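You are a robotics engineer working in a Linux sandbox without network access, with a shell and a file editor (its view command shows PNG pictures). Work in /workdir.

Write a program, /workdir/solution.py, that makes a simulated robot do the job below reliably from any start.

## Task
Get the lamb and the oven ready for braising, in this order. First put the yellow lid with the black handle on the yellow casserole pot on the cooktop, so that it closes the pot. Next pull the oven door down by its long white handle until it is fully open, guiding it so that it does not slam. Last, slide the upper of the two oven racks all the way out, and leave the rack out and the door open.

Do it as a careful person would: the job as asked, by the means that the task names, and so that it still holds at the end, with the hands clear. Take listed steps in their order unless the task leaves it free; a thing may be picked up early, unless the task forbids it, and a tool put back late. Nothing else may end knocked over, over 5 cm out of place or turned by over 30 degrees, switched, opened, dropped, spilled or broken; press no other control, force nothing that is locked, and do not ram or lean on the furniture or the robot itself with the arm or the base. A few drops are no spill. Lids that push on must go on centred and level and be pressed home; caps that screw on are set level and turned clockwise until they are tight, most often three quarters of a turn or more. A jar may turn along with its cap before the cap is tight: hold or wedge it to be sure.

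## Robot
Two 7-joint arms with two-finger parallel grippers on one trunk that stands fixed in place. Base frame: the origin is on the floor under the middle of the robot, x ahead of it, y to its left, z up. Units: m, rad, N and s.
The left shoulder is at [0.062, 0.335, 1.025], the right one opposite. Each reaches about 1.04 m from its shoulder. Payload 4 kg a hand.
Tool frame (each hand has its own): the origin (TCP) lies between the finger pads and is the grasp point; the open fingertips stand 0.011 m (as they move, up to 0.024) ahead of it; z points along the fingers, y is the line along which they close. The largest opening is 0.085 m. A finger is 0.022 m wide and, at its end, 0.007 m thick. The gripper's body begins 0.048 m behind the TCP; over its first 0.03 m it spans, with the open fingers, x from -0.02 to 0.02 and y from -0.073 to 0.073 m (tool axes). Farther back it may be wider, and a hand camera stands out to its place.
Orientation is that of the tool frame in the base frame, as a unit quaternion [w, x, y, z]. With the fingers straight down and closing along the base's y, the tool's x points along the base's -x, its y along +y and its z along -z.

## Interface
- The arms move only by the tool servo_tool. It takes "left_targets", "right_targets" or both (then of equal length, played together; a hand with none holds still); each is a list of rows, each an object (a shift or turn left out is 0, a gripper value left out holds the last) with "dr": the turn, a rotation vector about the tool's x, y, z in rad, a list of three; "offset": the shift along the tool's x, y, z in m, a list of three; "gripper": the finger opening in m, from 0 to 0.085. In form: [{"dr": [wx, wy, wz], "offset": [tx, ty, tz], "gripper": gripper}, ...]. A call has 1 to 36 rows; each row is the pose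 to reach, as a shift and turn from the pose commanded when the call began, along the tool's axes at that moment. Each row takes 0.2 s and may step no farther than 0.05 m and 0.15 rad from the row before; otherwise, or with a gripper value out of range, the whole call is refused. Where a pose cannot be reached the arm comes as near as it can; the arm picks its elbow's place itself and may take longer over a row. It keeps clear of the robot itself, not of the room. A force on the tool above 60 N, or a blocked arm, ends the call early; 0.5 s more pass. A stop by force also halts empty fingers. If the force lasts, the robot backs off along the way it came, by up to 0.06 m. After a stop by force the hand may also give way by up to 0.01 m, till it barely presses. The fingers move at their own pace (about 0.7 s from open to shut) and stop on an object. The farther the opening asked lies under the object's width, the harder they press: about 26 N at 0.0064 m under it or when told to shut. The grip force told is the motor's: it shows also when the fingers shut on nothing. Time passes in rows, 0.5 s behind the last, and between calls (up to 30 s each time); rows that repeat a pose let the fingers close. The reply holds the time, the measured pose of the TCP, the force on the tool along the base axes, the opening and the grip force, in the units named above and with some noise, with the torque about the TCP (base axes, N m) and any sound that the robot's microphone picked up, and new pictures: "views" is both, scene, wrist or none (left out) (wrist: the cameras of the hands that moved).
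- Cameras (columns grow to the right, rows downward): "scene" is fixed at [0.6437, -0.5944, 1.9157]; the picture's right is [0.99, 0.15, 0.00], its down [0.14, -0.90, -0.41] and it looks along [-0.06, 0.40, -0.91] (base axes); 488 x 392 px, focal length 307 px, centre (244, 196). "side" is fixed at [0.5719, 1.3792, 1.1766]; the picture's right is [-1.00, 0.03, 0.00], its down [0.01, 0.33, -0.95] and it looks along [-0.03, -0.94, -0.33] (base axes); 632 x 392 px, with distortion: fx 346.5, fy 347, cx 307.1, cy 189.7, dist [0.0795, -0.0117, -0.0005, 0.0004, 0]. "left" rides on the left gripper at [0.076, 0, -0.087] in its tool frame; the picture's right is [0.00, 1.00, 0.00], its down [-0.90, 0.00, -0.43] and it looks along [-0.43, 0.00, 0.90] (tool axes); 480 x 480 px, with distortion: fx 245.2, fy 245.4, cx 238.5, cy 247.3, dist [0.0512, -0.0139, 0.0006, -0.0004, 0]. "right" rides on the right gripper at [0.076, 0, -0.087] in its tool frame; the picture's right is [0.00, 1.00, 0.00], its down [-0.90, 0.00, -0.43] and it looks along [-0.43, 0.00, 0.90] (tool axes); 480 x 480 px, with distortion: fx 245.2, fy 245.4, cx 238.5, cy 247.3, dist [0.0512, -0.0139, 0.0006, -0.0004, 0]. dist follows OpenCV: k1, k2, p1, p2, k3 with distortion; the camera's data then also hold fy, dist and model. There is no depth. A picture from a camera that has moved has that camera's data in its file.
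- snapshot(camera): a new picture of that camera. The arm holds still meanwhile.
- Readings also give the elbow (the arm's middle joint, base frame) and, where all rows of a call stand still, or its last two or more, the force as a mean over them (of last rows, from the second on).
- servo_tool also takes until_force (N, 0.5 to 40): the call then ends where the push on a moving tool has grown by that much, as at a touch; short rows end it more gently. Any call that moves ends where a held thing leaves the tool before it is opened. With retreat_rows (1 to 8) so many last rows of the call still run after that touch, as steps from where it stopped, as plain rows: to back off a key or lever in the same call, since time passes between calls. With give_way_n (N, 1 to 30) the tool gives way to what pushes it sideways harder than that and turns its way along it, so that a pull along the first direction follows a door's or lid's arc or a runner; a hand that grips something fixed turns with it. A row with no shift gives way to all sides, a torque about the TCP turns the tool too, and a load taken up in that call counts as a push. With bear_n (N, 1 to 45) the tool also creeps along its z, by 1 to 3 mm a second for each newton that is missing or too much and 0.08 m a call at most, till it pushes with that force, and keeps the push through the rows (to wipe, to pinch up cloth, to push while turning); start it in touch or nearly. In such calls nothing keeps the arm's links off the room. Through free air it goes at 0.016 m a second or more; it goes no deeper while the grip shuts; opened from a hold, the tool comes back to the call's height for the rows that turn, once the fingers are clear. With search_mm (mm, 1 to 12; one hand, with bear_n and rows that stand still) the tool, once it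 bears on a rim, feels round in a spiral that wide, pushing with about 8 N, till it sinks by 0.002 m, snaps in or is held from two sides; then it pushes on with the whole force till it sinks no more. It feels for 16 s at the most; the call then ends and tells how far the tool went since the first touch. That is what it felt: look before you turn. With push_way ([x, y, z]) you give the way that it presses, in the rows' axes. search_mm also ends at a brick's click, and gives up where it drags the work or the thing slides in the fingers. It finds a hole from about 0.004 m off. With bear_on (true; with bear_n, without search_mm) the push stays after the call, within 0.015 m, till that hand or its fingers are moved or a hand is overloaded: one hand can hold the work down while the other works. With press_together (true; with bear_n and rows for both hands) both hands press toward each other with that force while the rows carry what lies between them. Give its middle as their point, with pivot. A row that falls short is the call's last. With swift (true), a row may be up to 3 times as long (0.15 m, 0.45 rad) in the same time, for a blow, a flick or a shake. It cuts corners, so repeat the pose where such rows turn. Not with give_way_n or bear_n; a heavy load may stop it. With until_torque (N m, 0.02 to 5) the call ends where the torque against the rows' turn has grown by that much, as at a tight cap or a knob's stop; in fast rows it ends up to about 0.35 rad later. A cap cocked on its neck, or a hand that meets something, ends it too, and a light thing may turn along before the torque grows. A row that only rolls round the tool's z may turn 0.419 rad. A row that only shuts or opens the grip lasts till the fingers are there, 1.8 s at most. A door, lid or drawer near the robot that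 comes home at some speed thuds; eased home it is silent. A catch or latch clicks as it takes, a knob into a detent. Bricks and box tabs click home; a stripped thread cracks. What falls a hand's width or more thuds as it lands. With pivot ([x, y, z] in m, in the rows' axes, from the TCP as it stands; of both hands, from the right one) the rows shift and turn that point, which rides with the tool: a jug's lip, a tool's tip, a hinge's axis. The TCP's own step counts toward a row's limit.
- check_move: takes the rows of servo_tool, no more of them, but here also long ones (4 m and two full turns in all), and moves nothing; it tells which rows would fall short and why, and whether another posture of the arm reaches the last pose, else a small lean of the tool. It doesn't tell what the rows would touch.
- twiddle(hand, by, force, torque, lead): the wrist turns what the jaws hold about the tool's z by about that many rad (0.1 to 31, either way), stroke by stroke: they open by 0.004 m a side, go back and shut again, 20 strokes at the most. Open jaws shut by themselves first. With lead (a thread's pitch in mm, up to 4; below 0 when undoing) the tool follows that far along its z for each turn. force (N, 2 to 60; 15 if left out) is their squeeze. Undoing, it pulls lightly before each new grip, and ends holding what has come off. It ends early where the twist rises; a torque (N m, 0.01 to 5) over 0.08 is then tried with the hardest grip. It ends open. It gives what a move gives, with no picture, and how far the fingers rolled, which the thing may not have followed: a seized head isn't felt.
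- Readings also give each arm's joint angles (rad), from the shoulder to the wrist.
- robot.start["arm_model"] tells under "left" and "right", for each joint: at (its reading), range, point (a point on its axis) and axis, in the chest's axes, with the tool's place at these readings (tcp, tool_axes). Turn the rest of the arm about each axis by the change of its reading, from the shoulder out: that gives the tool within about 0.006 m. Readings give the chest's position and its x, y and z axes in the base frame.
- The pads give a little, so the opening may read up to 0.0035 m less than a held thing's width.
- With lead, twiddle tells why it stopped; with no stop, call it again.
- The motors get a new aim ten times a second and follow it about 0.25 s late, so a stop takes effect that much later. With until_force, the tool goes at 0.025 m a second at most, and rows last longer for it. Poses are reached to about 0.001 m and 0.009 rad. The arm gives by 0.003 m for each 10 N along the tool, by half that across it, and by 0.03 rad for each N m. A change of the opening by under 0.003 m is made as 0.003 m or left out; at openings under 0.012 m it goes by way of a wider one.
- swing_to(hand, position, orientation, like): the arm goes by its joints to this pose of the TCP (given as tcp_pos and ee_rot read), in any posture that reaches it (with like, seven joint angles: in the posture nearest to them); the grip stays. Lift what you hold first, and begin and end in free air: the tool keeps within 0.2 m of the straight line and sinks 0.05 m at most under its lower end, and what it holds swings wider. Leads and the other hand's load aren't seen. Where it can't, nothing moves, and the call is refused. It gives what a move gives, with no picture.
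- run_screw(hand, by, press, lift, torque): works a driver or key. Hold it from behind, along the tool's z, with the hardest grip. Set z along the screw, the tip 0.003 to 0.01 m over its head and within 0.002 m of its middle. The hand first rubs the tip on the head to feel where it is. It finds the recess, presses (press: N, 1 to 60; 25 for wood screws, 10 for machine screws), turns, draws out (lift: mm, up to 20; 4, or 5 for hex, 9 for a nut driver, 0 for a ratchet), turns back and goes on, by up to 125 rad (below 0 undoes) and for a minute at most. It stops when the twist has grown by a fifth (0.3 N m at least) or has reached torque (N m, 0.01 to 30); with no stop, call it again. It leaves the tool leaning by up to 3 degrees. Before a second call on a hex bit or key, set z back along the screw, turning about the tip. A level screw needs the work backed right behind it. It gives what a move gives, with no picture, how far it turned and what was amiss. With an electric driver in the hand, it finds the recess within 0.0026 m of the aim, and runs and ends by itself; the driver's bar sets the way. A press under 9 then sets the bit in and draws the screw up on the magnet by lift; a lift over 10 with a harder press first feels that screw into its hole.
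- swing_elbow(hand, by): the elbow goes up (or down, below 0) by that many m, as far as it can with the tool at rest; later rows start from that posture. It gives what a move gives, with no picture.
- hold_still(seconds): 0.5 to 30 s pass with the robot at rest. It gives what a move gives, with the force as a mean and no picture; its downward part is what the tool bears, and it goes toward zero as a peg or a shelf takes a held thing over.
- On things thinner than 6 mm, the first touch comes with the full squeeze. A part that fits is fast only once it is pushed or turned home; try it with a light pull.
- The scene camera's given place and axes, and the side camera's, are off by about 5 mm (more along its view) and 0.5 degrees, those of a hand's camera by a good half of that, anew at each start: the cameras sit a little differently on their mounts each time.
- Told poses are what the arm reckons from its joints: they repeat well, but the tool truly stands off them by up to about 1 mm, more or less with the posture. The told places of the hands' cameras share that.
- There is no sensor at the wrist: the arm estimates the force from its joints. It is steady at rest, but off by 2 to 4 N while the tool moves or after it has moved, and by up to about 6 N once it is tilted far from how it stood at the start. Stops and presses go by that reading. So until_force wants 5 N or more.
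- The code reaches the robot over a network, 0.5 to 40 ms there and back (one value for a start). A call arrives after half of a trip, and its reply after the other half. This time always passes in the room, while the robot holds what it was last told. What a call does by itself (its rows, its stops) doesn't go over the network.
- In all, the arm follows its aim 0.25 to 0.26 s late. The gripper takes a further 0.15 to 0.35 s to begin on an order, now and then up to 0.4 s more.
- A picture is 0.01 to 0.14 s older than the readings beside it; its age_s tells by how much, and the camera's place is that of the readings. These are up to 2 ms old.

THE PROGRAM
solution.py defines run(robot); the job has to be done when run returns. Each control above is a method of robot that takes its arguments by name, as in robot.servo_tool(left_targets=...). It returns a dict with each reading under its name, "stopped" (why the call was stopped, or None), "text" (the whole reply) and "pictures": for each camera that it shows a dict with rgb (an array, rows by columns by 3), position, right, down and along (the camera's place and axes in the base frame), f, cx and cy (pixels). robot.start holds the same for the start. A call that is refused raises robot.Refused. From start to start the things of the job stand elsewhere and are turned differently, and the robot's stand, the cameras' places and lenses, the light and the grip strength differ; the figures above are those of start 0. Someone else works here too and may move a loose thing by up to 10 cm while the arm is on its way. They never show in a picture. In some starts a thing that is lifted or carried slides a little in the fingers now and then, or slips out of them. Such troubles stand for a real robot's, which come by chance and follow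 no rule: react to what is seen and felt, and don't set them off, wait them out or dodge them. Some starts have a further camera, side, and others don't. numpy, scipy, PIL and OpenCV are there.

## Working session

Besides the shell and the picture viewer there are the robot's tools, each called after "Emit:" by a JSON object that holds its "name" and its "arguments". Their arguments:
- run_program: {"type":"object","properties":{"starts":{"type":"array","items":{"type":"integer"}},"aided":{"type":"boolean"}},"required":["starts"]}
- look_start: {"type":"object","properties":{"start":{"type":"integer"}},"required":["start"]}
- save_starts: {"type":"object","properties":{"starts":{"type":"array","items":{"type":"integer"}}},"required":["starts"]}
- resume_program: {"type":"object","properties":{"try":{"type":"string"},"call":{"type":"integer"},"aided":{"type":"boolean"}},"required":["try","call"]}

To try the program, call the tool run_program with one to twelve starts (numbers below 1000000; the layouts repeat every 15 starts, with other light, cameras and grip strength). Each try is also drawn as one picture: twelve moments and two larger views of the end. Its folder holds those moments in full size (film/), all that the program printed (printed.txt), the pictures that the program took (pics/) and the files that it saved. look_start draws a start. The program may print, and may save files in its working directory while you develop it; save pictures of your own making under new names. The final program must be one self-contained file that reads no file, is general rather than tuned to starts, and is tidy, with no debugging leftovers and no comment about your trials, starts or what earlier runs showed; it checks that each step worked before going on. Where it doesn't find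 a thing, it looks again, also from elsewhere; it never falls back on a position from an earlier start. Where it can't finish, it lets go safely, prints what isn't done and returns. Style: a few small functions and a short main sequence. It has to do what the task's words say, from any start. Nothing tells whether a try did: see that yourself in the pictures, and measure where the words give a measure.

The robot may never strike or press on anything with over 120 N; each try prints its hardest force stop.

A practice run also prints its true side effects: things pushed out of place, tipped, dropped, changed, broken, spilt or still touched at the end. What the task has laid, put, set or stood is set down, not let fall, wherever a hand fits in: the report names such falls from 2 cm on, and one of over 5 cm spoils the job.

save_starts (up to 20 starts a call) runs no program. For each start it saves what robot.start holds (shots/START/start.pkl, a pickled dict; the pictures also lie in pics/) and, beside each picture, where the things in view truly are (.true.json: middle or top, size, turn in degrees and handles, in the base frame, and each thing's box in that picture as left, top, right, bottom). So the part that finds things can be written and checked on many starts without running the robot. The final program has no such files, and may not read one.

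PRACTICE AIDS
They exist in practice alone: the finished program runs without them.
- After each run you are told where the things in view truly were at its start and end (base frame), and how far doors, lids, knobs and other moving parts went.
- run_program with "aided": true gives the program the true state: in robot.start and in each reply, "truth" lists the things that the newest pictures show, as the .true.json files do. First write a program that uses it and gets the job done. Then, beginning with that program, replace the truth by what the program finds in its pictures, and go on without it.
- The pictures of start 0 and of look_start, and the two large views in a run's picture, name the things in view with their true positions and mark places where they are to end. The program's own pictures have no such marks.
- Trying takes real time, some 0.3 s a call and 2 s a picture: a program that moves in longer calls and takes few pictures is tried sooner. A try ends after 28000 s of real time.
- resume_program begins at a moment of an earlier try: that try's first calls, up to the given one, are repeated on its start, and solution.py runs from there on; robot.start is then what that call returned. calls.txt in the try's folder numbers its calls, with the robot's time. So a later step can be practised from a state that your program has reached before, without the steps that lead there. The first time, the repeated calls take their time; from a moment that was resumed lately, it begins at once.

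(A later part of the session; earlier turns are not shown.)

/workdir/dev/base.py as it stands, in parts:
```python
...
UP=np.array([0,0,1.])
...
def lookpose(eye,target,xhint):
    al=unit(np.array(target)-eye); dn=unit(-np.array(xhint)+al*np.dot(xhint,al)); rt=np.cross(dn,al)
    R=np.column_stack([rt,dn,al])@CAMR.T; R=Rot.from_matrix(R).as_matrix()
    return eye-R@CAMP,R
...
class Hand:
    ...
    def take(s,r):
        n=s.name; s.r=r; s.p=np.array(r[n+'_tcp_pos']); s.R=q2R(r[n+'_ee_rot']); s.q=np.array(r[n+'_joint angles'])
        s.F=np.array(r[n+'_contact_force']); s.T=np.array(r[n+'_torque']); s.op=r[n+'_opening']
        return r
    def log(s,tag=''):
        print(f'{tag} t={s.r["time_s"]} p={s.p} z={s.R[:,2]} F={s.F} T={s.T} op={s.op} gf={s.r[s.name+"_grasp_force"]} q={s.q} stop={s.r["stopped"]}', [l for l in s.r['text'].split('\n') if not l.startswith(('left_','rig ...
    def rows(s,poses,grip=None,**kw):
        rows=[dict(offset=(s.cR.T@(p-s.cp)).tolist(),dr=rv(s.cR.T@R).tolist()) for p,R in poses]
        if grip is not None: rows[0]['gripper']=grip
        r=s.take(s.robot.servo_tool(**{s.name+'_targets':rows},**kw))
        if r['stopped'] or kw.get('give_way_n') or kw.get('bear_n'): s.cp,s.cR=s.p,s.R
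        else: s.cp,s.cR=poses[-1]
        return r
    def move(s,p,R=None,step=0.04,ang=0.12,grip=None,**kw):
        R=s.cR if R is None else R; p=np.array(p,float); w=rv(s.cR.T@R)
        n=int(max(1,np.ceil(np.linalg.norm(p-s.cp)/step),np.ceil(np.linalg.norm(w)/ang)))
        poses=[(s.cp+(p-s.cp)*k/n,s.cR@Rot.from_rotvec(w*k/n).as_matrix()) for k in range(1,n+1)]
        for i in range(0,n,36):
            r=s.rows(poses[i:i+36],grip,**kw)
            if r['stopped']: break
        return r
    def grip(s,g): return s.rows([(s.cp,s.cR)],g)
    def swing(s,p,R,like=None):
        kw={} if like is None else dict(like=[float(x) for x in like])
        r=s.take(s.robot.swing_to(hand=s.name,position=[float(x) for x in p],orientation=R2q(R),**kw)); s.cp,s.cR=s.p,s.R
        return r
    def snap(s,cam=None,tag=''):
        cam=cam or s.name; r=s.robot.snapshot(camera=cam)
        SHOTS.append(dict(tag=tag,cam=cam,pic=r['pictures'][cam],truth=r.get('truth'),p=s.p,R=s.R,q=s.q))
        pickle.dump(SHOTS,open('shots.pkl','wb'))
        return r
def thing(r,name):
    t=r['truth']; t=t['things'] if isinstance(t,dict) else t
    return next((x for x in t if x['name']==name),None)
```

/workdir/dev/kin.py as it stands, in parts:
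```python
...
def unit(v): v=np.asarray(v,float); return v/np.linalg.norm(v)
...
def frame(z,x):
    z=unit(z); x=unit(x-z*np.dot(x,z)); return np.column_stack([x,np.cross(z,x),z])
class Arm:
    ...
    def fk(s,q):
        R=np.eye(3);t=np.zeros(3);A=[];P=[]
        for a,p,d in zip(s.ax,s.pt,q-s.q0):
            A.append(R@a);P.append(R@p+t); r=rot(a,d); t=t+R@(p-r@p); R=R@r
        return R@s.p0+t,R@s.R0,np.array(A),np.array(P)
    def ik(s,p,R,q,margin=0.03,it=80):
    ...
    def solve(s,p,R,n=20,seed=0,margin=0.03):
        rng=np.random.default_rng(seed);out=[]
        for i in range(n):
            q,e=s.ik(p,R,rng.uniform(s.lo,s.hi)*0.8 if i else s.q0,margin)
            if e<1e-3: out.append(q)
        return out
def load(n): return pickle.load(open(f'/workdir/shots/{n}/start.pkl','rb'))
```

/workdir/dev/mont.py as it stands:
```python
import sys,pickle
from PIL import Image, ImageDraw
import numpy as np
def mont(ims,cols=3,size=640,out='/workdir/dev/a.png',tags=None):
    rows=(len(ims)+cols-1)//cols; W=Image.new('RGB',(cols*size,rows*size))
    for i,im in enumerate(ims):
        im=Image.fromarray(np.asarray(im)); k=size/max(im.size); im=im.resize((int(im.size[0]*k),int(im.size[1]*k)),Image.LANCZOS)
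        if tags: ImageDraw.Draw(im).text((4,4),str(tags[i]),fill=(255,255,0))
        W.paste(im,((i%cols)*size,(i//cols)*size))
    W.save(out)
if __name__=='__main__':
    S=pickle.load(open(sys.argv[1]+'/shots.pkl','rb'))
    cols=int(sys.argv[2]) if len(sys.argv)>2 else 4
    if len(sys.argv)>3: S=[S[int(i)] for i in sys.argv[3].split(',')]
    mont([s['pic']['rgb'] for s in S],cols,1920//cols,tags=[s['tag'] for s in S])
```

View /workdir/dev/a.png

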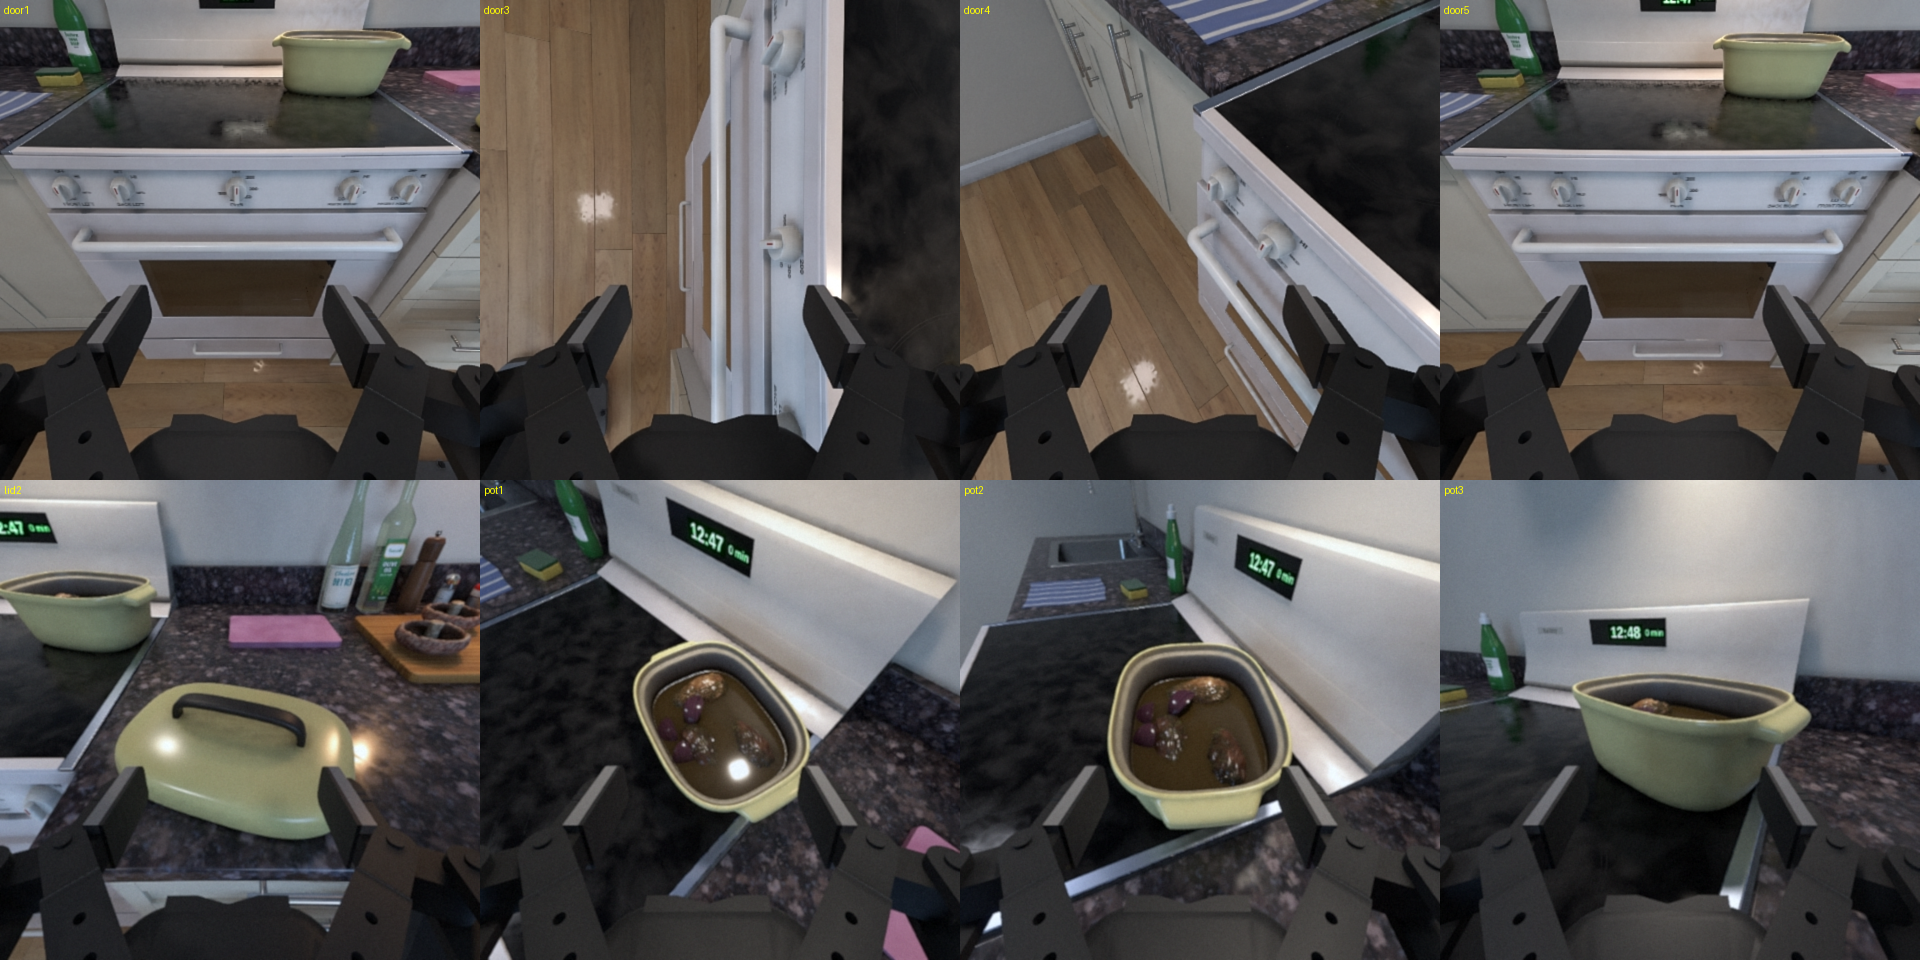

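```bash
cd /workdir; cat > dev/k2.py <<'E'
import sys; sys.path.insert(0,'/workdir/dev')
from kin import *
np.set_printoptions(precision=2,suppress=True,linewidth=200)
s=load(0); L=Arm(s,'left')
n=unit([-1,1,0]);a=unit([1,1,0]);up=np.array([0,0,1.])
piv=np.array([0.824,0.067,0.239])
def pose(th,ph,sa,sg):
    t=np.radians(th); u=up*np.cos(t)+n*np.sin(t); w=n*np.cos(t)-up*np.sin(t)
    f=np.radians(ph); z=-up*np.cos(f)-n*np.sin(f)
    return piv+0.506*u+0.056*w+sa*a,frame(z,sg*a)
for sg in (1,-1):
    sols=L.solve(*pose(70,60,-0.06,sg),n=30)
    for q in sols:
        qs=[q];ok=True
        for th in range(65,-1,-5):
            q,e=L.ik(*pose(th,45+15*th/70,-0.06,sg),q); qs.append(q); ok&=e<1e-3
        print(sg,ok,qs[0],qs[-1],L.fk(qs[0])[3][3],L.fk(qs[-1])[3][3])
E
time python3 dev/k2.py
```

```text
1 True [ 1.86 -2.13  2.86  1.3   2.08 -0.68 -1.41] [ 2.96 -1.18  2.52  1.52  0.12 -0.05 -0.82] [0.18 0.67 0.8 ] [0.44 0.38 1.19]
1 True [ 1.74 -2.17  2.75  1.31 -0.81  0.56  1.6 ] [ 2.71 -1.84  1.43  1.53 -1.05 -0.94  1.22] [0.14 0.67 0.79] [0.43 0.49 0.92]
1 True [-1.07  2.09 -0.15  1.29 -1.38  0.85  1.82] [-0.11  1.17 -0.58  1.49 -2.89  0.05  2.13] [0.23 0.65 0.82] [0.44 0.38 1.19]
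1 True [-0.42  2.17  0.48  1.31 -2.17  1.59  1.66] [ 0.37  1.08  0.29  1.51 -1.91  0.6   0.62] [0.37 0.48 0.79] [0.41 0.2  1.22]
1 True [-1.09  2.1  -0.17  1.29  1.8  -0.83 -1.34] [-0.12  1.17 -0.58  1.49  0.22 -0.05 -0.97] [0.22 0.66 0.81] [0.44 0.38 1.19]
1 True [-0.42  2.17  0.48  1.3   0.97 -1.59 -1.49] [ 0.37  1.08  0.29  1.51  1.23 -0.6  -2.52] [0.37 0.48 0.79] [0.41 0.2  1.22]
1 True [-0.42  2.17  0.48  1.3   0.97 -1.59 -1.49] [ 0.37  1.08  0.29  1.51  1.23 -0.6  -2.52] [0.37 0.48 0.79] [0.41 0.2  1.22]
1 True [ 1.74 -2.17  2.75  1.3   2.34 -0.56 -1.54] [ 2.71 -1.84  1.43  1.53  2.09  0.95 -1.91] [0.14 0.67 0.79] [0.43 0.49 0.92]
1 True [-1.34  2.17 -0.42  1.28 -0.86  0.56  1.6 ] [-0.37  1.84 -1.72  1.48 -1.04 -0.94  1.22] [0.14 0.67 0.79] [0.43 0.49 0.92]
1 True [-0.67  2.1   0.24  1.3  -1.87  1.32  1.79] [-0.03  1.12 -0.42  1.49 -1.98  0.14  1.12] [0.34 0.56 0.81] [0.44 0.35 1.21]
1 True [-0.42  2.17  0.48  1.3   0.97 -1.59 -1.49] [ 0.37  1.08  0.29  1.51  1.23 -0.6  -2.52] [0.37 0.48 0.79] [0.41 0.2  1.22]
1 True [-1.1   2.1  -0.19  1.29  1.82 -0.81 -1.34] [-0.12  1.17 -0.58  1.49  0.19 -0.05 -0.95] [0.22 0.66 0.81] [0.44 0.38 1.19]
1 True [ 1.74 -2.17  2.75  1.31 -0.81  0.56  1.6 ] [ 2.71 -1.84  1.43  1.53 -1.05 -0.94  1.22] [0.14 0.67 0.79] [0.43 0.49 0.92]
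1 True [-0.43  2.16  0.47  1.31 -2.16  1.57  1.67] [ 0.36  1.08  0.26  1.51 -1.9   0.58  0.63] [0.37 0.48 0.79] [0.41 0.21 1.22]
1 True [-0.42  2.17  0.48  1.3   0.97 -1.59 -1.49] [ 0.37  1.08  0.29  1.51  1.23 -0.6  -2.52] [0.37 0.48 0.79] [0.41 0.2  1.22]
1 True [ 1.96 -2.1   2.95  1.3   1.91 -0.79 -1.35] [ 2.96 -1.17  2.53  1.52  0.23 -0.05 -0.94] [0.21 0.66 0.81] [0.44 0.38 1.19]
1 True [-1.04  2.09 -0.12  1.29 -1.42  0.89  1.82] [-0.11  1.17 -0.58  1.49 -2.84  0.05  2.08] [0.24 0.65 0.82] [0.44 0.38 1.19]
1 True [ 1.74 -2.17  2.75  1.31 -0.81  0.56  1.6 ] [ 2.71 -1.84  1.43  1.53 -1.05 -0.94  1.22] [0.14 0.67 0.79] [0.43 0.49 0.92]
-1 False [ 2.65 -2.16 -2.65  1.28 -2.11  1.58 -1.47] [ 3.02 -1.17 -3.02  1.45 -1.61  0.98 -2.37] [0.37 0.48 0.79] [0.45 0.36 1.19]
-1 True [ 1.87 -2.12  2.87  1.3  -1.09  0.7  -1.39] [ 2.96 -1.17  2.52  1.52 -3.    0.05 -0.85] [0.18 0.67 0.81] [0.44 0.38 1.19]
-1 True [ 1.74 -2.17  2.74  1.31 -0.8   0.56 -1.54] [ 2.71 -1.84  1.43  1.53 -1.05 -0.95 -1.91] [0.14 0.67 0.79] [0.43 0.49 0.92]
-1 True [-0.92  2.08 -0.01  1.29 -1.57  1.03 -1.31] [-0.1   1.16 -0.56  1.49 -2.61  0.05 -1.3 ] [0.28 0.63 0.82] [0.44 0.38 1.19]
-1 True [-0.86  2.08  0.06  1.29 -1.65  1.1  -1.31] [-0.1   1.16 -0.54  1.49 -2.47  0.06 -1.45] [0.3  0.61 0.82] [0.44 0.37 1.2 ]
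-1 True [-0.54  2.13  0.36  1.3  -2.02  1.46 -1.41] [ 0.18  1.07 -0.04  1.5  -1.86  0.39 -2.37] [0.36 0.52 0.8 ] [0.42 0.27 1.23]
-1 True [-1.34  2.17 -0.42  1.28 -0.86  0.56 -1.54] [-0.37  1.84 -1.73  1.48 -1.04 -0.94 -1.92] [0.14 0.67 0.79] [0.43 0.49 0.92]
-1 True [-0.42  2.17  0.48  1.3   0.97 -1.59  1.66] [ 0.37  1.08  0.29  1.51  1.23 -0.6   0.62] [0.37 0.48 0.79] [0.41 0.2  1.22]
-1 True [ 1.9  -2.12  2.9   1.3   1.99 -0.73  1.77] [ 2.96 -1.17  2.52  1.52  0.16 -0.05  2.28] [0.19 0.66 0.81] [0.44 0.38 1.19]
-1 True [ 1.74 -2.17  2.75  1.3   2.34 -0.56  1.6 ] [ 2.71 -1.84  1.43  1.53  2.09  0.95  1.23] [0.14 0.67 0.79] [0.43 0.49 0.92]
-1 True [-1.33  2.17 -0.42  1.28  2.29 -0.56  1.6 ] [-0.37  1.84 -1.73  1.48  2.1   0.95  1.23] [0.14 0.67 0.79] [0.43 0.49 0.92]
-1 False [ 2.4  -2.09 -2.9   1.29  1.35 -1.3   1.79] [ 3.02 -1.17 -3.02  1.45  1.53 -0.98  0.77] [0.34 0.56 0.81] [0.45 0.36 1.19]
-1 True [-0.42  2.17  0.48  1.3   0.97 -1.59  1.66] [ 0.37  1.08  0.29  1.51  1.23 -0.6   0.62] [0.37 0.48 0.79] [0.41 0.2  1.22]
-1 True [-0.51  2.14  0.39  1.3  -2.05  1.49 -1.43] [ 0.23  1.07  0.04  1.5  -1.87  0.44 -2.41] [0.37 0.51 0.8 ] [0.42 0.25 1.23]
-1 True [-0.41  2.17  0.48  1.3   0.97 -1.59  1.66] [ 0.37  1.08  0.29  1.51  1.23 -0.6   0.62] [0.37 0.48 0.79] [0.41 0.2  1.22]
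-1 True [-0.49  2.14  0.41  1.3  -2.07  1.51 -1.43] [ 0.26  1.07  0.09  1.51 -1.87  0.47 -2.43] [0.37 0.5  0.8 ] [0.42 0.24 1.23]
-1 True [ 1.88 -2.12  2.88  1.3   2.04 -0.7   1.75] [ 2.96 -1.18  2.52  1.52  0.14 -0.05  2.3 ] [0.18 0.67 0.81] [0.44 0.38 1.19]
real	0m3.118s
user	0m3.246s
sys	0m0.052s
```

```bash
cd /workdir; cat > dev/e2.py <<'E'
def run(robot):
    L=Hand(robot,'left')
    d=thing(robot.start,'oven door'); piv=np.array(d['pivot']); a=-unit(d['axis']); n=np.cross(UP,a); h=np.array(d['handles'][0])
    r0,o0=(h-piv)@UP,(h-piv)@n
    def pose(th,ph,sa=-0.09,sg=1):
        t=np.radians(th); u=UP*np.cos(t)+n*np.sin(t); w=n*np.cos(t)-UP*np.sin(t)
        f=np.radians(ph); z=-UP*np.cos(f)-n*np.sin(f)
        return piv+r0*u+o0*w+sa*a,frame(z,sg*a)
    ph=lambda th: 55+5*th/70
    def ang(tag):
        r=L.snap('side',tag); print('   door',thing(r,'oven door'))
    p,R=pose(0,ph(0))
    L.swing(p-R[:,2]*0.12,R,like=[0.2,1.07,0,1.5,-1.9,0.5,0.7]); L.log('pre')
    L.grip(0.06)
    L.move(p,R,step=0.02,until_force=10); L.log('at'); L.snap(tag='at'); ang('at')
    L.grip(0); L.log('gripped')
    th=0
    for goal in (5,15,30,45,60,68):
        ths=np.linspace(th,goal,int(np.ceil((goal-th)/1.5))+1)[1:]; th=goal
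        r=L.rows([pose(t,ph(t)) for t in ths]); L.log(f'pull {goal}')
        if r['stopped']: break
        L.take(robot.hold_still(seconds=0.6)); L.log('  still'); ang(f'held{goal}')
        L.grip(0.06); L.take(robot.hold_still(seconds=2)); L.log('  open'); ang(f'open{goal}')
        L.grip(0); L.log('  regrip')
    L.snap(tag='end')
E
cat dev/base.py dev/e2.py > solution.py
```

```text
(no output)
```

Emit:
{"name": "run_program", "arguments": {"starts": [0], "aided": true}}

```text
start 0: the program ran to its end; ended at 25 s after 15 calls; force stops 0; side effects: none; picture: runs/003_start0/film.png
truly, at the start (base frame, m): casserole lid middle [0.435, -0.354, 0.952], turned 27.0 degrees; casserole pot middle [0.922, -0.38, 0.97], turned -150.0 degrees; oven door middle [0.834, 0.057, 0.516], turned to -0.0 degrees (shut 0.0, open 88.0); front right burner knob middle [0.597, -0.144, 0.848], turned to 0.0 degrees (shut 0.0, open 190.0)
truly, at the end (base frame, m): casserole lid middle [0.435, -0.354, 0.952], turned 27.0 degrees; casserole pot middle [0.922, -0.38, 0.97], turned -150.0 degrees; oven door middle [0.834, 0.057, 0.516], turned to 0.0 degrees (shut 0.0, open 88.0); oven dial middle [0.816, 0.075, 0.848], turned to 0.0 degrees (shut 0.0, open 240.0); back right burner knob middle [0.667, -0.073, 0.848], turned to 0.0 degrees (shut 0.0, open 190.0); front right burner knob middle [0.597, -0.144, 0.848], turned to 0.0 degrees (shut 0.0, open 190.0); back left burner knob middle [0.964, 0.224, 0.848], turned to 0.0 degrees (shut 0.0, open 190.0); front left burner knob middle [1.035, 0.294, 0.848], turned to 0.0 degrees (shut 0.0, open 190.0)
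truly, parts that move: oven door turns from 0 (shut) to 88 (open) degrees: -0 at the start, -0 to 3.4 on the way, 0 at the end; front right burner knob turns from 0 (shut) to 190 (open) degrees: 0 at the start, 0 to 0 on the way, 0 at the end; oven dial turns from 0 (shut) to 240 (open) degrees: 0 at the start, 0 to 0 on the way, 0 at the end; back right burner knob turns from 0 (shut) to 190 (open) degrees: 0 at the start, 0 to 0 on the way, 0 at the end; back left burner knob turns from 0 (shut) to 190 (open) degrees: 0 at the start, 0 to 0 on the way, 0 at the end; front left burner knob turns from 0 (shut) to 190 (open) degrees: 0 at the start, 0 to 0 on the way, 0 at the end
13.9 p=[0.7213 0.0426 0.7441] z=[ 0.5791 -0.578  -0.5749] F=[0.5 1.3 1.8] T=[-0.07  0.28 -0.01] op=0.0603 gf=0.0 q=[ 0.358  1.114  0.218  1.658 -2.32   0.778  1.059] stop=None ["left joints allow a turn about the tool's z of: [3.491, -5.585]"]
   door {'name': 'oven door', 'centre': [0.834, 0.057, 0.516], 'handles': [[0.784, 0.106, 0.745]], 'moves': 'turns', 'axis': [-0.71, -0.71, 0.0], 'pivot': [0.824, 0.067, 0.239], 'now': -0.0, 'shut_open': [0.0, 88.0]}
gripped t=15.5 p=[0.7221 0.0427 0.745 ] z=[ 0.5796 -0.5748 -0.5777] F=[3.3 1.2 1.3] T=[-0.01  0.01  0.07] op=0.0213 gf=25.3 q=[ 0.36   1.11   0.22   1.656 -2.318  0.77   1.058] stop=None ["left joints allow a turn about the tool's z of: [3.491, -5.585]"]
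pull 5 t=16.8 p=[0.6982 0.0652 0.7431] z=[ 0.5862 -0.5869 -0.5586] F=[17.4 -9.   0.7] T=[-0.19  0.15 -0.11] op=0.0216 gf=25.8 q=[ 0.339  1.105  0.239  1.765 -2.361  0.885  1.148] stop=None ["left joints allow a turn about the tool's z of: [3.316, -5.585]"]
  still t=18.0 p=[0.6981 0.0653 0.7431] z=[ 0.5862 -0.5869 -0.5586] F=[16.8 -9.   0.8] T=[-0.23  0.15 -0.1 ] op=0.0216 gf=26.2 q=[ 0.339  1.105  0.239  1.765 -2.36   0.885  1.148] stop=None []
   door {'name': 'oven door', 'centre': [0.822, 0.068, 0.517], 'handles': [[0.763, 0.127, 0.741]], 'moves': 'turns', 'axis': [-0.71, -0.71, 0.0], 'pivot': [0.824, 0.067, 0.239], 'now': 3.4, 'shut_open': [0.0, 88.0]}
  open t=22.9 p=[0.7004 0.0624 0.7437] z=[ 0.5862 -0.5869 -0.5586] F=[1.2 1.  0.9] T=[ 0.    0.11 -0.06] op=0.0603 gf=0.0 q=[ 0.342  1.105  0.237  1.754 -2.36   0.874  1.138] stop=None []
   door {'name': 'oven door', 'centre': [0.834, 0.057, 0.516], 'handles': [[0.784, 0.106, 0.745]], 'moves': 'turns', 'axis': [-0.71, -0.71, 0.0], 'pivot': [0.824, 0.067, 0.239], 'now': 0.0, 'shut_open': [0.0, 88.0]}
  regrip t=24.2 p=[0.7051 0.0583 0.7593] z=[ 0.5981 -0.5967 -0.535 ] F=[ 1.2 -1.8 15.9] T=[-0.36  0.05  0.27] op=0.0203 gf=25.7 q=[ 0.34   1.087  0.234  1.754 -2.363  0.888  1.138] stop=None ["left joints allow a turn about the tool's z of: [3.491, -5.585]"]
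pull 15 t=25.3 p=[0.6708 0.095  0.7316] z=[ 0.5835 -0.5793 -0.5692] F=[1.2 0.  1.5] T=[-0.01  0.09  0.03] op=0.0 gf=21.5 q=[ 0.307  1.112  0.26   1.862 -2.365  0.972  1.215] stop=stopped in row 3 (left hand): the held thing left the tool; the commanded pose is now the measured one ["left joints allow a turn about the tool's z of: [3.316, -5.76]", 'stopped in row 3 (left hand): the held thing left the tool; the commanded pose is now the measured one']
```

```bash
cd /workdir; cat > dev/e2.py <<'E'
def run(robot):
    L=Hand(robot,'left')
    d=thing(robot.start,'oven door'); piv=np.array(d['pivot']); a=-unit(d['axis']); n=np.cross(UP,a); h=np.array(d['handles'][0])
    r0,o0=(h-piv)@UP,(h-piv)@n
    def pose(th,ph,sa=-0.09,sg=1):
        t=np.radians(th); u=UP*np.cos(t)+n*np.sin(t); w=n*np.cos(t)-UP*np.sin(t)
        f=np.radians(ph); z=-UP*np.cos(f)-n*np.sin(f)
        return piv+r0*u+o0*w+sa*a,frame(z,sg*a)
    ph=lambda th: 45+15*th/70
    def ang(tag):
        r=L.snap('side',tag); print('   door',thing(r,'oven door')['now'])
    p,R=pose(0,ph(0))
    L.swing(p-R[:,2]*0.12,R,like=[0.2,1.07,0,1.5,-1.9,0.5,0.7]); L.log('pre')
    L.grip(0.05)
    L.move(p,R,step=0.02,until_force=10); L.log('at'); L.snap(tag='at'); ang('at')
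    L.grip(0); L.log('gripped')
    th=0
    for goal in (3,6,10,15,20,30,40,50,60,65,70):
        ths=np.linspace(th,goal,int(np.ceil((goal-th)/1.5))+1)[1:]; th=goal
        r=L.rows([pose(t,ph(t)) for t in ths])
        t=np.radians(th); u=UP*np.cos(t)+n*np.sin(t); w=n*np.cos(t)-UP*np.sin(t)
        e=L.p-pose(th,ph(th))[0]
        L.log(f'pull {goal}'); print('    err u,w,a',e@u,e@w,e@a,' F',L.F@u,L.F@w,L.F@a)
        if r['stopped']: break
        ang(f'held{goal}')
    L.snap(tag='end')
E
cat dev/base.py dev/e2.py > solution.py
```

```text
(no output)
```

Emit:
{"name": "run_program", "arguments": {"starts": [0], "aided": true}}

```text
start 0: the program ran to its end; ended at 29 s after 24 calls; force stops 1, the hardest at 60 N; side effects: oven door is still touched; picture: runs/004_start0/film.png
truly, at the start (base frame, m): casserole lid middle [0.435, -0.354, 0.952], turned 27.0 degrees; casserole pot middle [0.922, -0.38, 0.97], turned -150.0 degrees; oven door middle [0.834, 0.057, 0.516], turned to -0.0 degrees (shut 0.0, open 88.0); front right burner knob middle [0.597, -0.144, 0.848], turned to 0.0 degrees (shut 0.0, open 190.0)
truly, at the end (base frame, m): casserole lid middle [0.435, -0.354, 0.952], turned 27.0 degrees; casserole pot middle [0.922, -0.38, 0.97], turned -150.0 degrees; oven door middle [0.665, 0.225, 0.404], turned to 56.6 degrees (shut 0.0, open 88.0); upper oven rack middle [1.031, -0.14, 0.596], slid to 0.0 (shut 0.0, open 0.27); front right burner knob middle [0.597, -0.144, 0.848], turned to 0.0 degrees (shut 0.0, open 190.0)
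truly, parts that move: oven door turns from 0 (shut) to 88 (open) degrees: -0 at the start, -0 to 56.6 on the way, 56.6 at the end; front right burner knob turns from 0 (shut) to 190 (open) degrees: 0 at the start, 0 to 0 on the way, 0 at the end; oven dial turns from 0 (shut) to 240 (open) degrees: 0 at the start, 0 to 0 on the way, 0 at the end; back right burner knob turns from 0 (shut) to 190 (open) degrees: 0 at the start, 0 to 0 on the way, 0 at the end; back left burner knob turns from 0 (shut) to 190 (open) degrees: 0 at the start, 0 to 0 on the way, 0 at the end; front left burner knob turns from 0 (shut) to 190 (open) degrees: 0 at the start, 0 to 0 on the way, 0 at the end; upper oven rack slides from 0 (shut) to 270 (open) mm: 0 at the start, 0 to 0 on the way, 0 at the end
4367643776219225 -8.540392316605095e-05  F 3.660391495877105 -7.203230809637477 -0.07071067811865447
   door 14.4
pull 20 t=20.9 p=[0.6022 0.1611 0.6996] z=[ 0.5426 -0.5401 -0.6433] F=[ 2.5 -2.2  8.4] T=[-0.06 -0.06  0.23] op=0.0216 gf=26.0 q=[ 0.098  1.108  0.127  2.044 -2.339  0.955  1.475] stop=None ["left joints allow a turn about the tool's z of: [3.142, -5.76]"]
    err u,w,a 0.0032211816544847065 -0.0034920443251578374 -0.00029753595752214895  F 6.7567476301561475 -5.995945418562389 0.2121320343559641
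   door 19.5
pull 30 t=22.9 p=[0.5458 0.2177 0.651 ] z=[ 0.5562 -0.557  -0.6167] F=[-1.   1.   7.1] T=[ 0.24 -0.12 -0.06] op=0.0216 gf=25.3 q=[-0.044  1.288  0.176  2.135 -2.293  1.213  1.684] stop=None ["left joints allow a turn about the tool's z of: [2.443, -6.109]"]
    err u,w,a 0.0024415155846439045 0.0007851019561890686 -0.00015611460128481575  F 6.855887148056062 -2.3252551286084104 0.0
   door 30.0
pull 40 t=24.9 p=[0.4984 0.2649 0.5904] z=[ 0.5667 -0.5726 -0.5924] F=[-0.8  1.1  1.2] T=[-0.06 -0.12  0.19] op=0.0216 gf=26.0 q=[-0.18   1.511  0.236  2.096 -2.208  1.395  1.833] stop=None ["left joints allow a turn about the tool's z of: [1.92, -6.283]"]
    err u,w,a 0.001128963873323711 0.001829976132126774 -0.00029753595752203126  F 1.7828403393196566 0.25783778717358646 0.21213203435596426
   door 40.2
pull 50 t=27.0 p=[0.4597 0.3034 0.5202] z=[ 0.5829 -0.5855 -0.5634] F=[0.2 1.1 1.7] T=[-0.15  0.14  0.  ] op=0.0216 gf=25.8 q=[-0.304  1.733  0.284  1.948 -2.136  1.492  1.906] stop=None ["left joints allow a turn about the tool's z of: [1.571, -6.283]"]
    err u,w,a 0.0001361807499696625 0.0017567171188027726 -0.0004389573137593644  F 1.5802466348448485 -0.8932080233974232 0.919238815542512
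   door 50.2
pull 60 t=28.8 p=[0.4384 0.3249 0.4722] z=[ 0.6137 -0.6056 -0.5066] F=[-3.   4.3  1.3] T=[-0.09  0.12  0.13] op=0.0213 gf=26.1 q=[-0.403  1.895  0.311  1.772 -2.077  1.553  1.916] stop=stopped in row 6 (left hand): the force on the tool passed its limit at 60 N (the readings are from after the stop); the commanded pose is now the measured one ["left joints allow a turn about the tool's z of: [1.571, -5.236]", 'stops so far: 1, the hardest at 60 N', 'stopped in row 6 (left hand): the force on the tool passed its limit at 60 N (the readings are from after the stop); the commanded pose is now the measured one']
    err u,w,a 0.004661662370243697 -0.03030695302949664 -0.0002975359575220705  F 5.120318780579301 1.4551067264111286 0.9192388155425116
```

```bash
cd /workdir; cut -c1-190 runs/004_start0/printed.txt | head -30; python3 dev/mont.py runs/004_start0 3 0,1,7,9,10,11
```

```text
pre t=6.4 p=[0.6608 0.1025 0.8299] z=[ 0.5011 -0.5006 -0.7059] F=[0.3 0.  1.1] T=[ 0.09  0.11 -0.14] op=0.0853 gf=0.0 q=[ 0.075  0.794 -0.127  1.841 -1.953  0.384  0.939] stop=None []
at t=13.1 p=[0.7208 0.043  0.7447] z=[ 0.5011 -0.5006 -0.7059] F=[1.6 0.9 1.6] T=[0.   0.1  0.07] op=0.0504 gf=0.1 q=[ 0.19   1.054 -0.105  1.564 -2.047  0.346  0.967] stop=None ["left joint
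   door -0.0
gripped t=15.0 p=[0.7211 0.0427 0.7452] z=[ 0.5011 -0.5006 -0.7059] F=[ 2.1 -0.6  3. ] T=[0.03 0.22 0.13] op=0.0216 gf=26.5 q=[ 0.19   1.052 -0.105  1.564 -2.046  0.346  0.965] stop=None ["l
pull 3 t=15.9 p=[0.7102 0.0536 0.7436] z=[ 0.5099 -0.5098 -0.6929] F=[ 21.2 -13.3   0.2] T=[ 0.06  0.36 -0.05] op=0.0216 gf=26.6 q=[ 0.204  1.042 -0.049  1.628 -2.135  0.429  1.045] stop=Non
    err u,w,a 0.0016239770369085257 -0.011373932555746822 5.601743307115914e-05  F -1.0770193728438318 -24.372218390423946 5.586143571373725
   door 1.7
pull 6 t=16.9 p=[0.6897 0.0741 0.7393] z=[ 0.5153 -0.5177 -0.683 ] F=[13.7 -8.6  0.6] T=[-0.13  0.18 -0.05] op=0.0216 gf=26.0 q=[ 0.204  1.03   0.007  1.724 -2.213  0.536  1.138] stop=None [
    err u,w,a 0.0020105720805314578 -0.008719854764312975 5.6017433071223165e-05  F -1.0515419728185738 -15.744816908411504 3.606244584051393
   door 5.0
pull 10 t=18.1 p=[0.6632 0.1006 0.7309] z=[ 0.5231 -0.524  -0.6721] F=[ 6.7 -6.1  4. ] T=[ 0.   -0.24 -0.01] op=0.0216 gf=25.7 q=[ 0.178  1.03   0.042  1.836 -2.281  0.654  1.255] stop=None 
    err u,w,a 0.0022968827982735164 -0.005905765989888561 5.60174330711449e-05  F 2.3675471212459795 -9.608054986763966 0.4242640687119289
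   door 9.2
pull 15 t=19.5 p=[0.632  0.1316 0.7172] z=[ 0.5308 -0.5351 -0.6572] F=[ 4.2 -4.3  5.4] T=[-0.06 -0.15  0.23] op=0.0216 gf=25.3 q=[ 0.141  1.056  0.089  1.953 -2.32   0.81   1.368] stop=None 
    err u,w,a 0.002866789436975804 -0.004367643776219225 -8.540392316605095e-05  F 3.660391495877105 -7.203230809637477 -0.07071067811865447
   door 14.4
pull 20 t=20.9 p=[0.6022 0.1611 0.6996] z=[ 0.5426 -0.5401 -0.6433] F=[ 2.5 -2.2  8.4] T=[-0.06 -0.06  0.23] op=0.0216 gf=26.0 q=[ 0.098  1.108  0.127  2.044 -2.339  0.955  1.475] stop=None 
    err u,w,a 0.0032211816544847065 -0.0034920443251578374 -0.00029753595752214895  F 6.7567476301561475 -5.995945418562389 0.2121320343559641
   door 19.5
pull 30 t=22.9 p=[0.5458 0.2177 0.651 ] z=[ 0.5562 -0.557  -0.6167] F=[-1.   1.   7.1] T=[ 0.24 -0.12 -0.06] op=0.0216 gf=25.3 q=[-0.044  1.288  0.176  2.135 -2.293  1.213  1.684] stop=None 
    err u,w,a 0.0024415155846439045 0.0007851019561890686 -0.00015611460128481575  F 6.855887148056062 -2.3252551286084104 0.0
   door 30.0
pull 40 t=24.9 p=[0.4984 0.2649 0.5904] z=[ 0.5667 -0.5726 -0.5924] F=[-0.8  1.1  1.2] T=[-0.06 -0.12  0.19] op=0.0216 gf=26.0 q=[-0.18   1.511  0.236  2.096 -2.208  1.395  1.833] stop=None 
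    err u,w,a 0.001128963873323711 0.001829976132126774 -0.00029753595752203126  F 1.7828403393196566 0.25783778717358646 0.21213203435596426
   door 40.2
pull 50 t=27.0 p=[0.4597 0.3034 0.5202] z=[ 0.5829 -0.5855 -0.5634] F=[0.2 1.1 1.7] T=[-0.15  0.14  0.  ] op=0.0216 gf=25.8 q=[-0.304  1.733  0.284  1.948 -2.136  1.492  1.906] stop=None ["l
    err u,w,a 0.0001361807499696625 0.0017567171188027726 -0.0004389573137593644  F 1.5802466348448485 -0.8932080233974232 0.919238815542512
   door 50.2
pull 60 t=28.8 p=[0.4384 0.3249 0.4722] z=[ 0.6137 -0.6056 -0.5066] F=[-3.   4.3  1.3] T=[-0.09  0.12  0.13] op=0.0213 gf=26.1 q=[-0.403  1.895  0.311  1.772 -2.077  1.553  1.916] stop=stopp
    err u,w,a 0.004661662370243697 -0.03030695302949664 -0.0002975359575220705  F 5.120318780579301 1.4551067264111286 0.9192388155425116Traceback (most recent call last):
  File "/workdir/dev/mont.py", line 14, in <module>
    if len(sys.argv)>3: S=[S[int(i)] for i in sys.argv[3].split(',')]
                           ~^^^^^^^^
IndexError: list index out of range
```

View /workdir/dev/a.png

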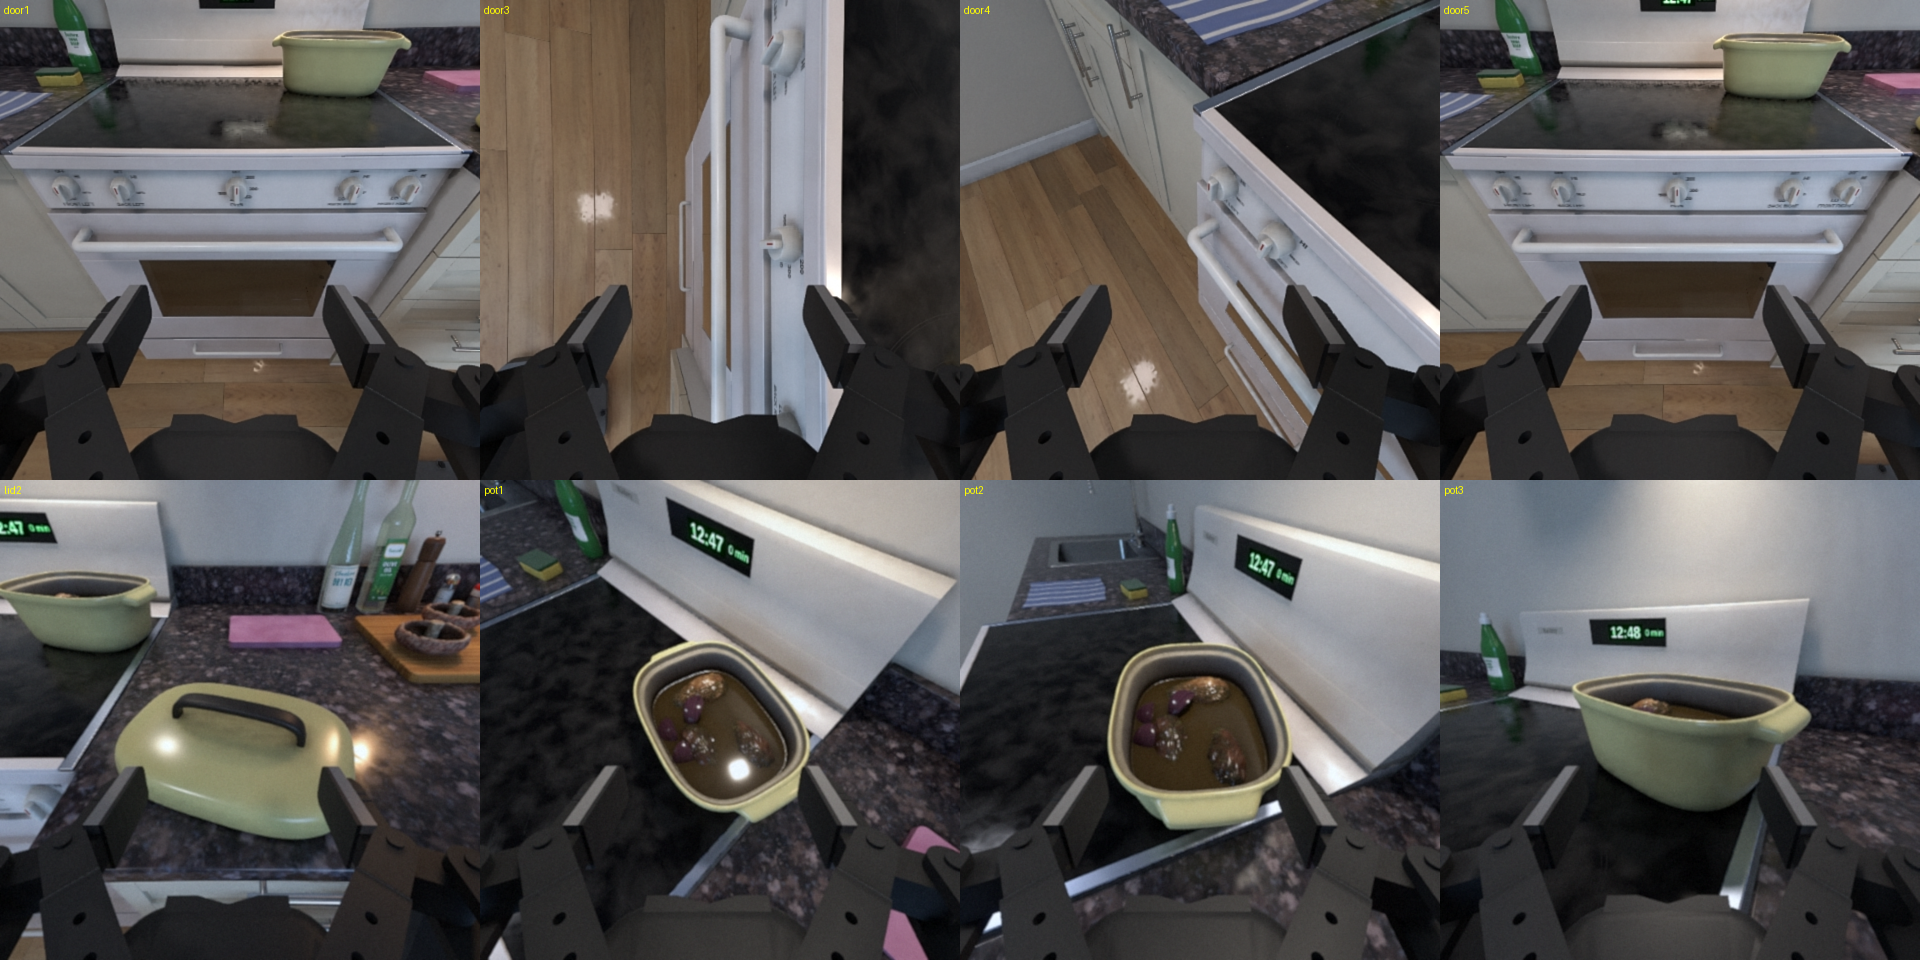

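View /workdir/runs/004_start0/film.png

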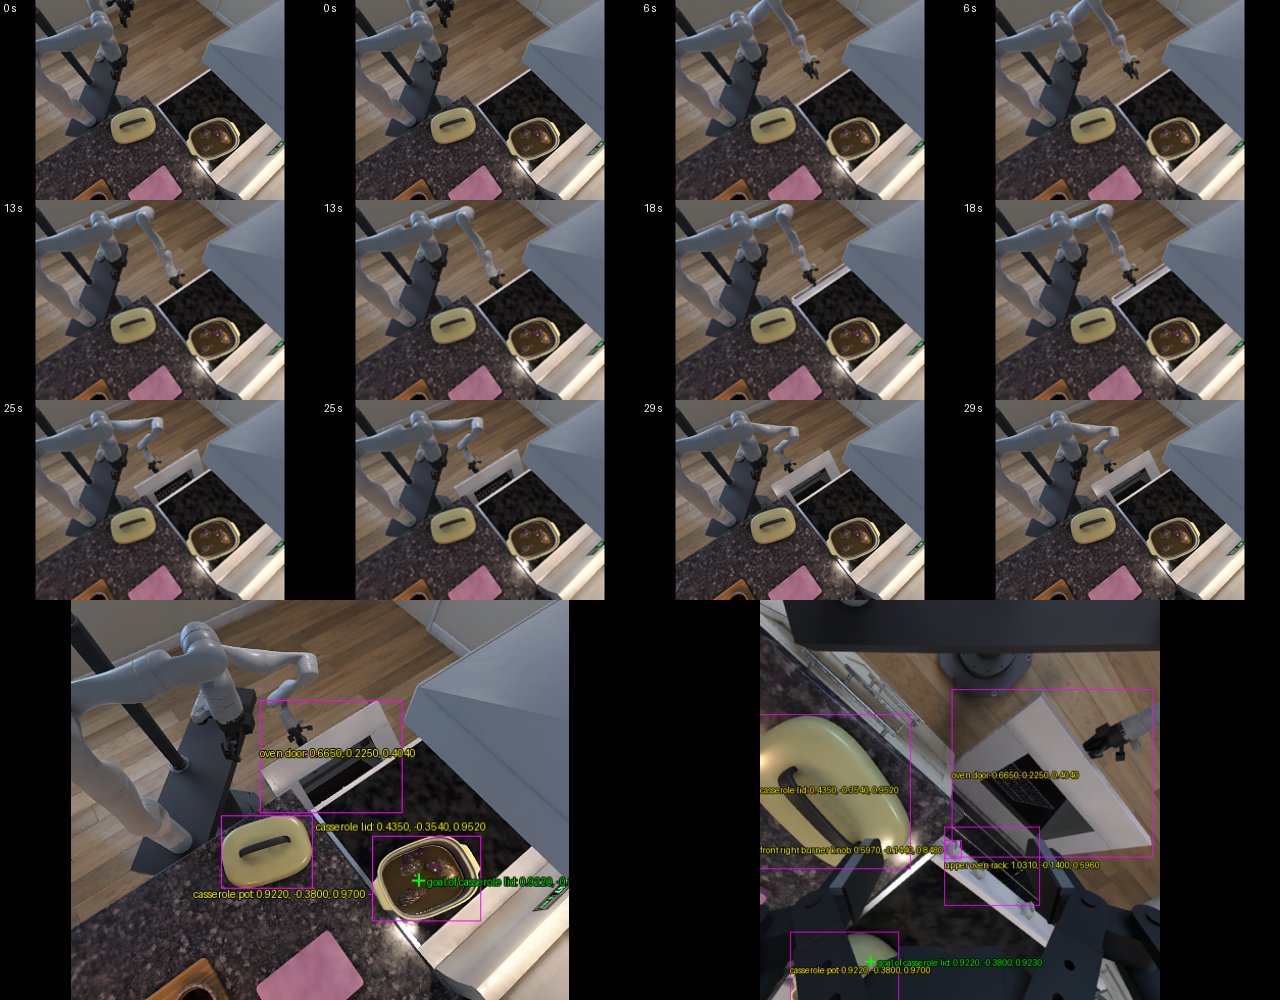

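```bash
cd /workdir; cat runs/004_start0/calls.txt | tail -6; python3 dev/mont.py runs/004_start0 3 0,1,7,8,9,10
cat > dev/e3.py <<'E'
def run(robot):
    L=Hand(robot,'left')
    piv=np.array([0.824,0.067,0.239]); a=unit([1,1,0]); n=np.cross(UP,a)
    def ang(tag):
        r=L.snap('side',tag); print('   door',thing(r,'oven door')['now'],r['time_s'], thing(r,'upper oven rack'))
    ang('a')
    L.grip(0.04); L.log('open'); ang('b')
    L.move(L.cp-L.cR[:,2]*0.06,step=0.02); L.log('back'); ang('c')
    robot.hold_still(seconds=5); ang('d')
    L.snap(tag='w')
    L.move(L.cp+UP*0.15); L.log('up'); L.snap(tag='w2'); ang('e')
    L.grip(0.085)
    def view(H,eye,tgt,xh,tag):
        p,R=lookpose(np.array(eye),np.array(tgt),np.array(xh))
        try: H.swing(p,R); H.log(tag); r=H.snap(tag=tag); print(thing(r,'upper oven rack'))
        except robot.Refused as e: print(tag,'refused',e)
    L.move(L.cp+UP*0.15)
    view(L,piv+n*0.45+UP*0.7,piv+UP*0.35,UP,'in1')
    view(L,piv+n*0.35+UP*0.55,piv+UP*0.35,UP,'in2')
    view(L,piv+n*0.35+UP*0.55+a*0.2,piv+UP*0.35,UP,'in3')
    ang('f')
E
cat dev/base.py dev/e3.py > solution.py
```

```text
19 24.9 s servo_tool
20 24.9 s snapshot
21 27.0 s servo_tool
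22 27.1 s snapshot
23 28.8 s servo_tool
24 28.8 s snapshot
```

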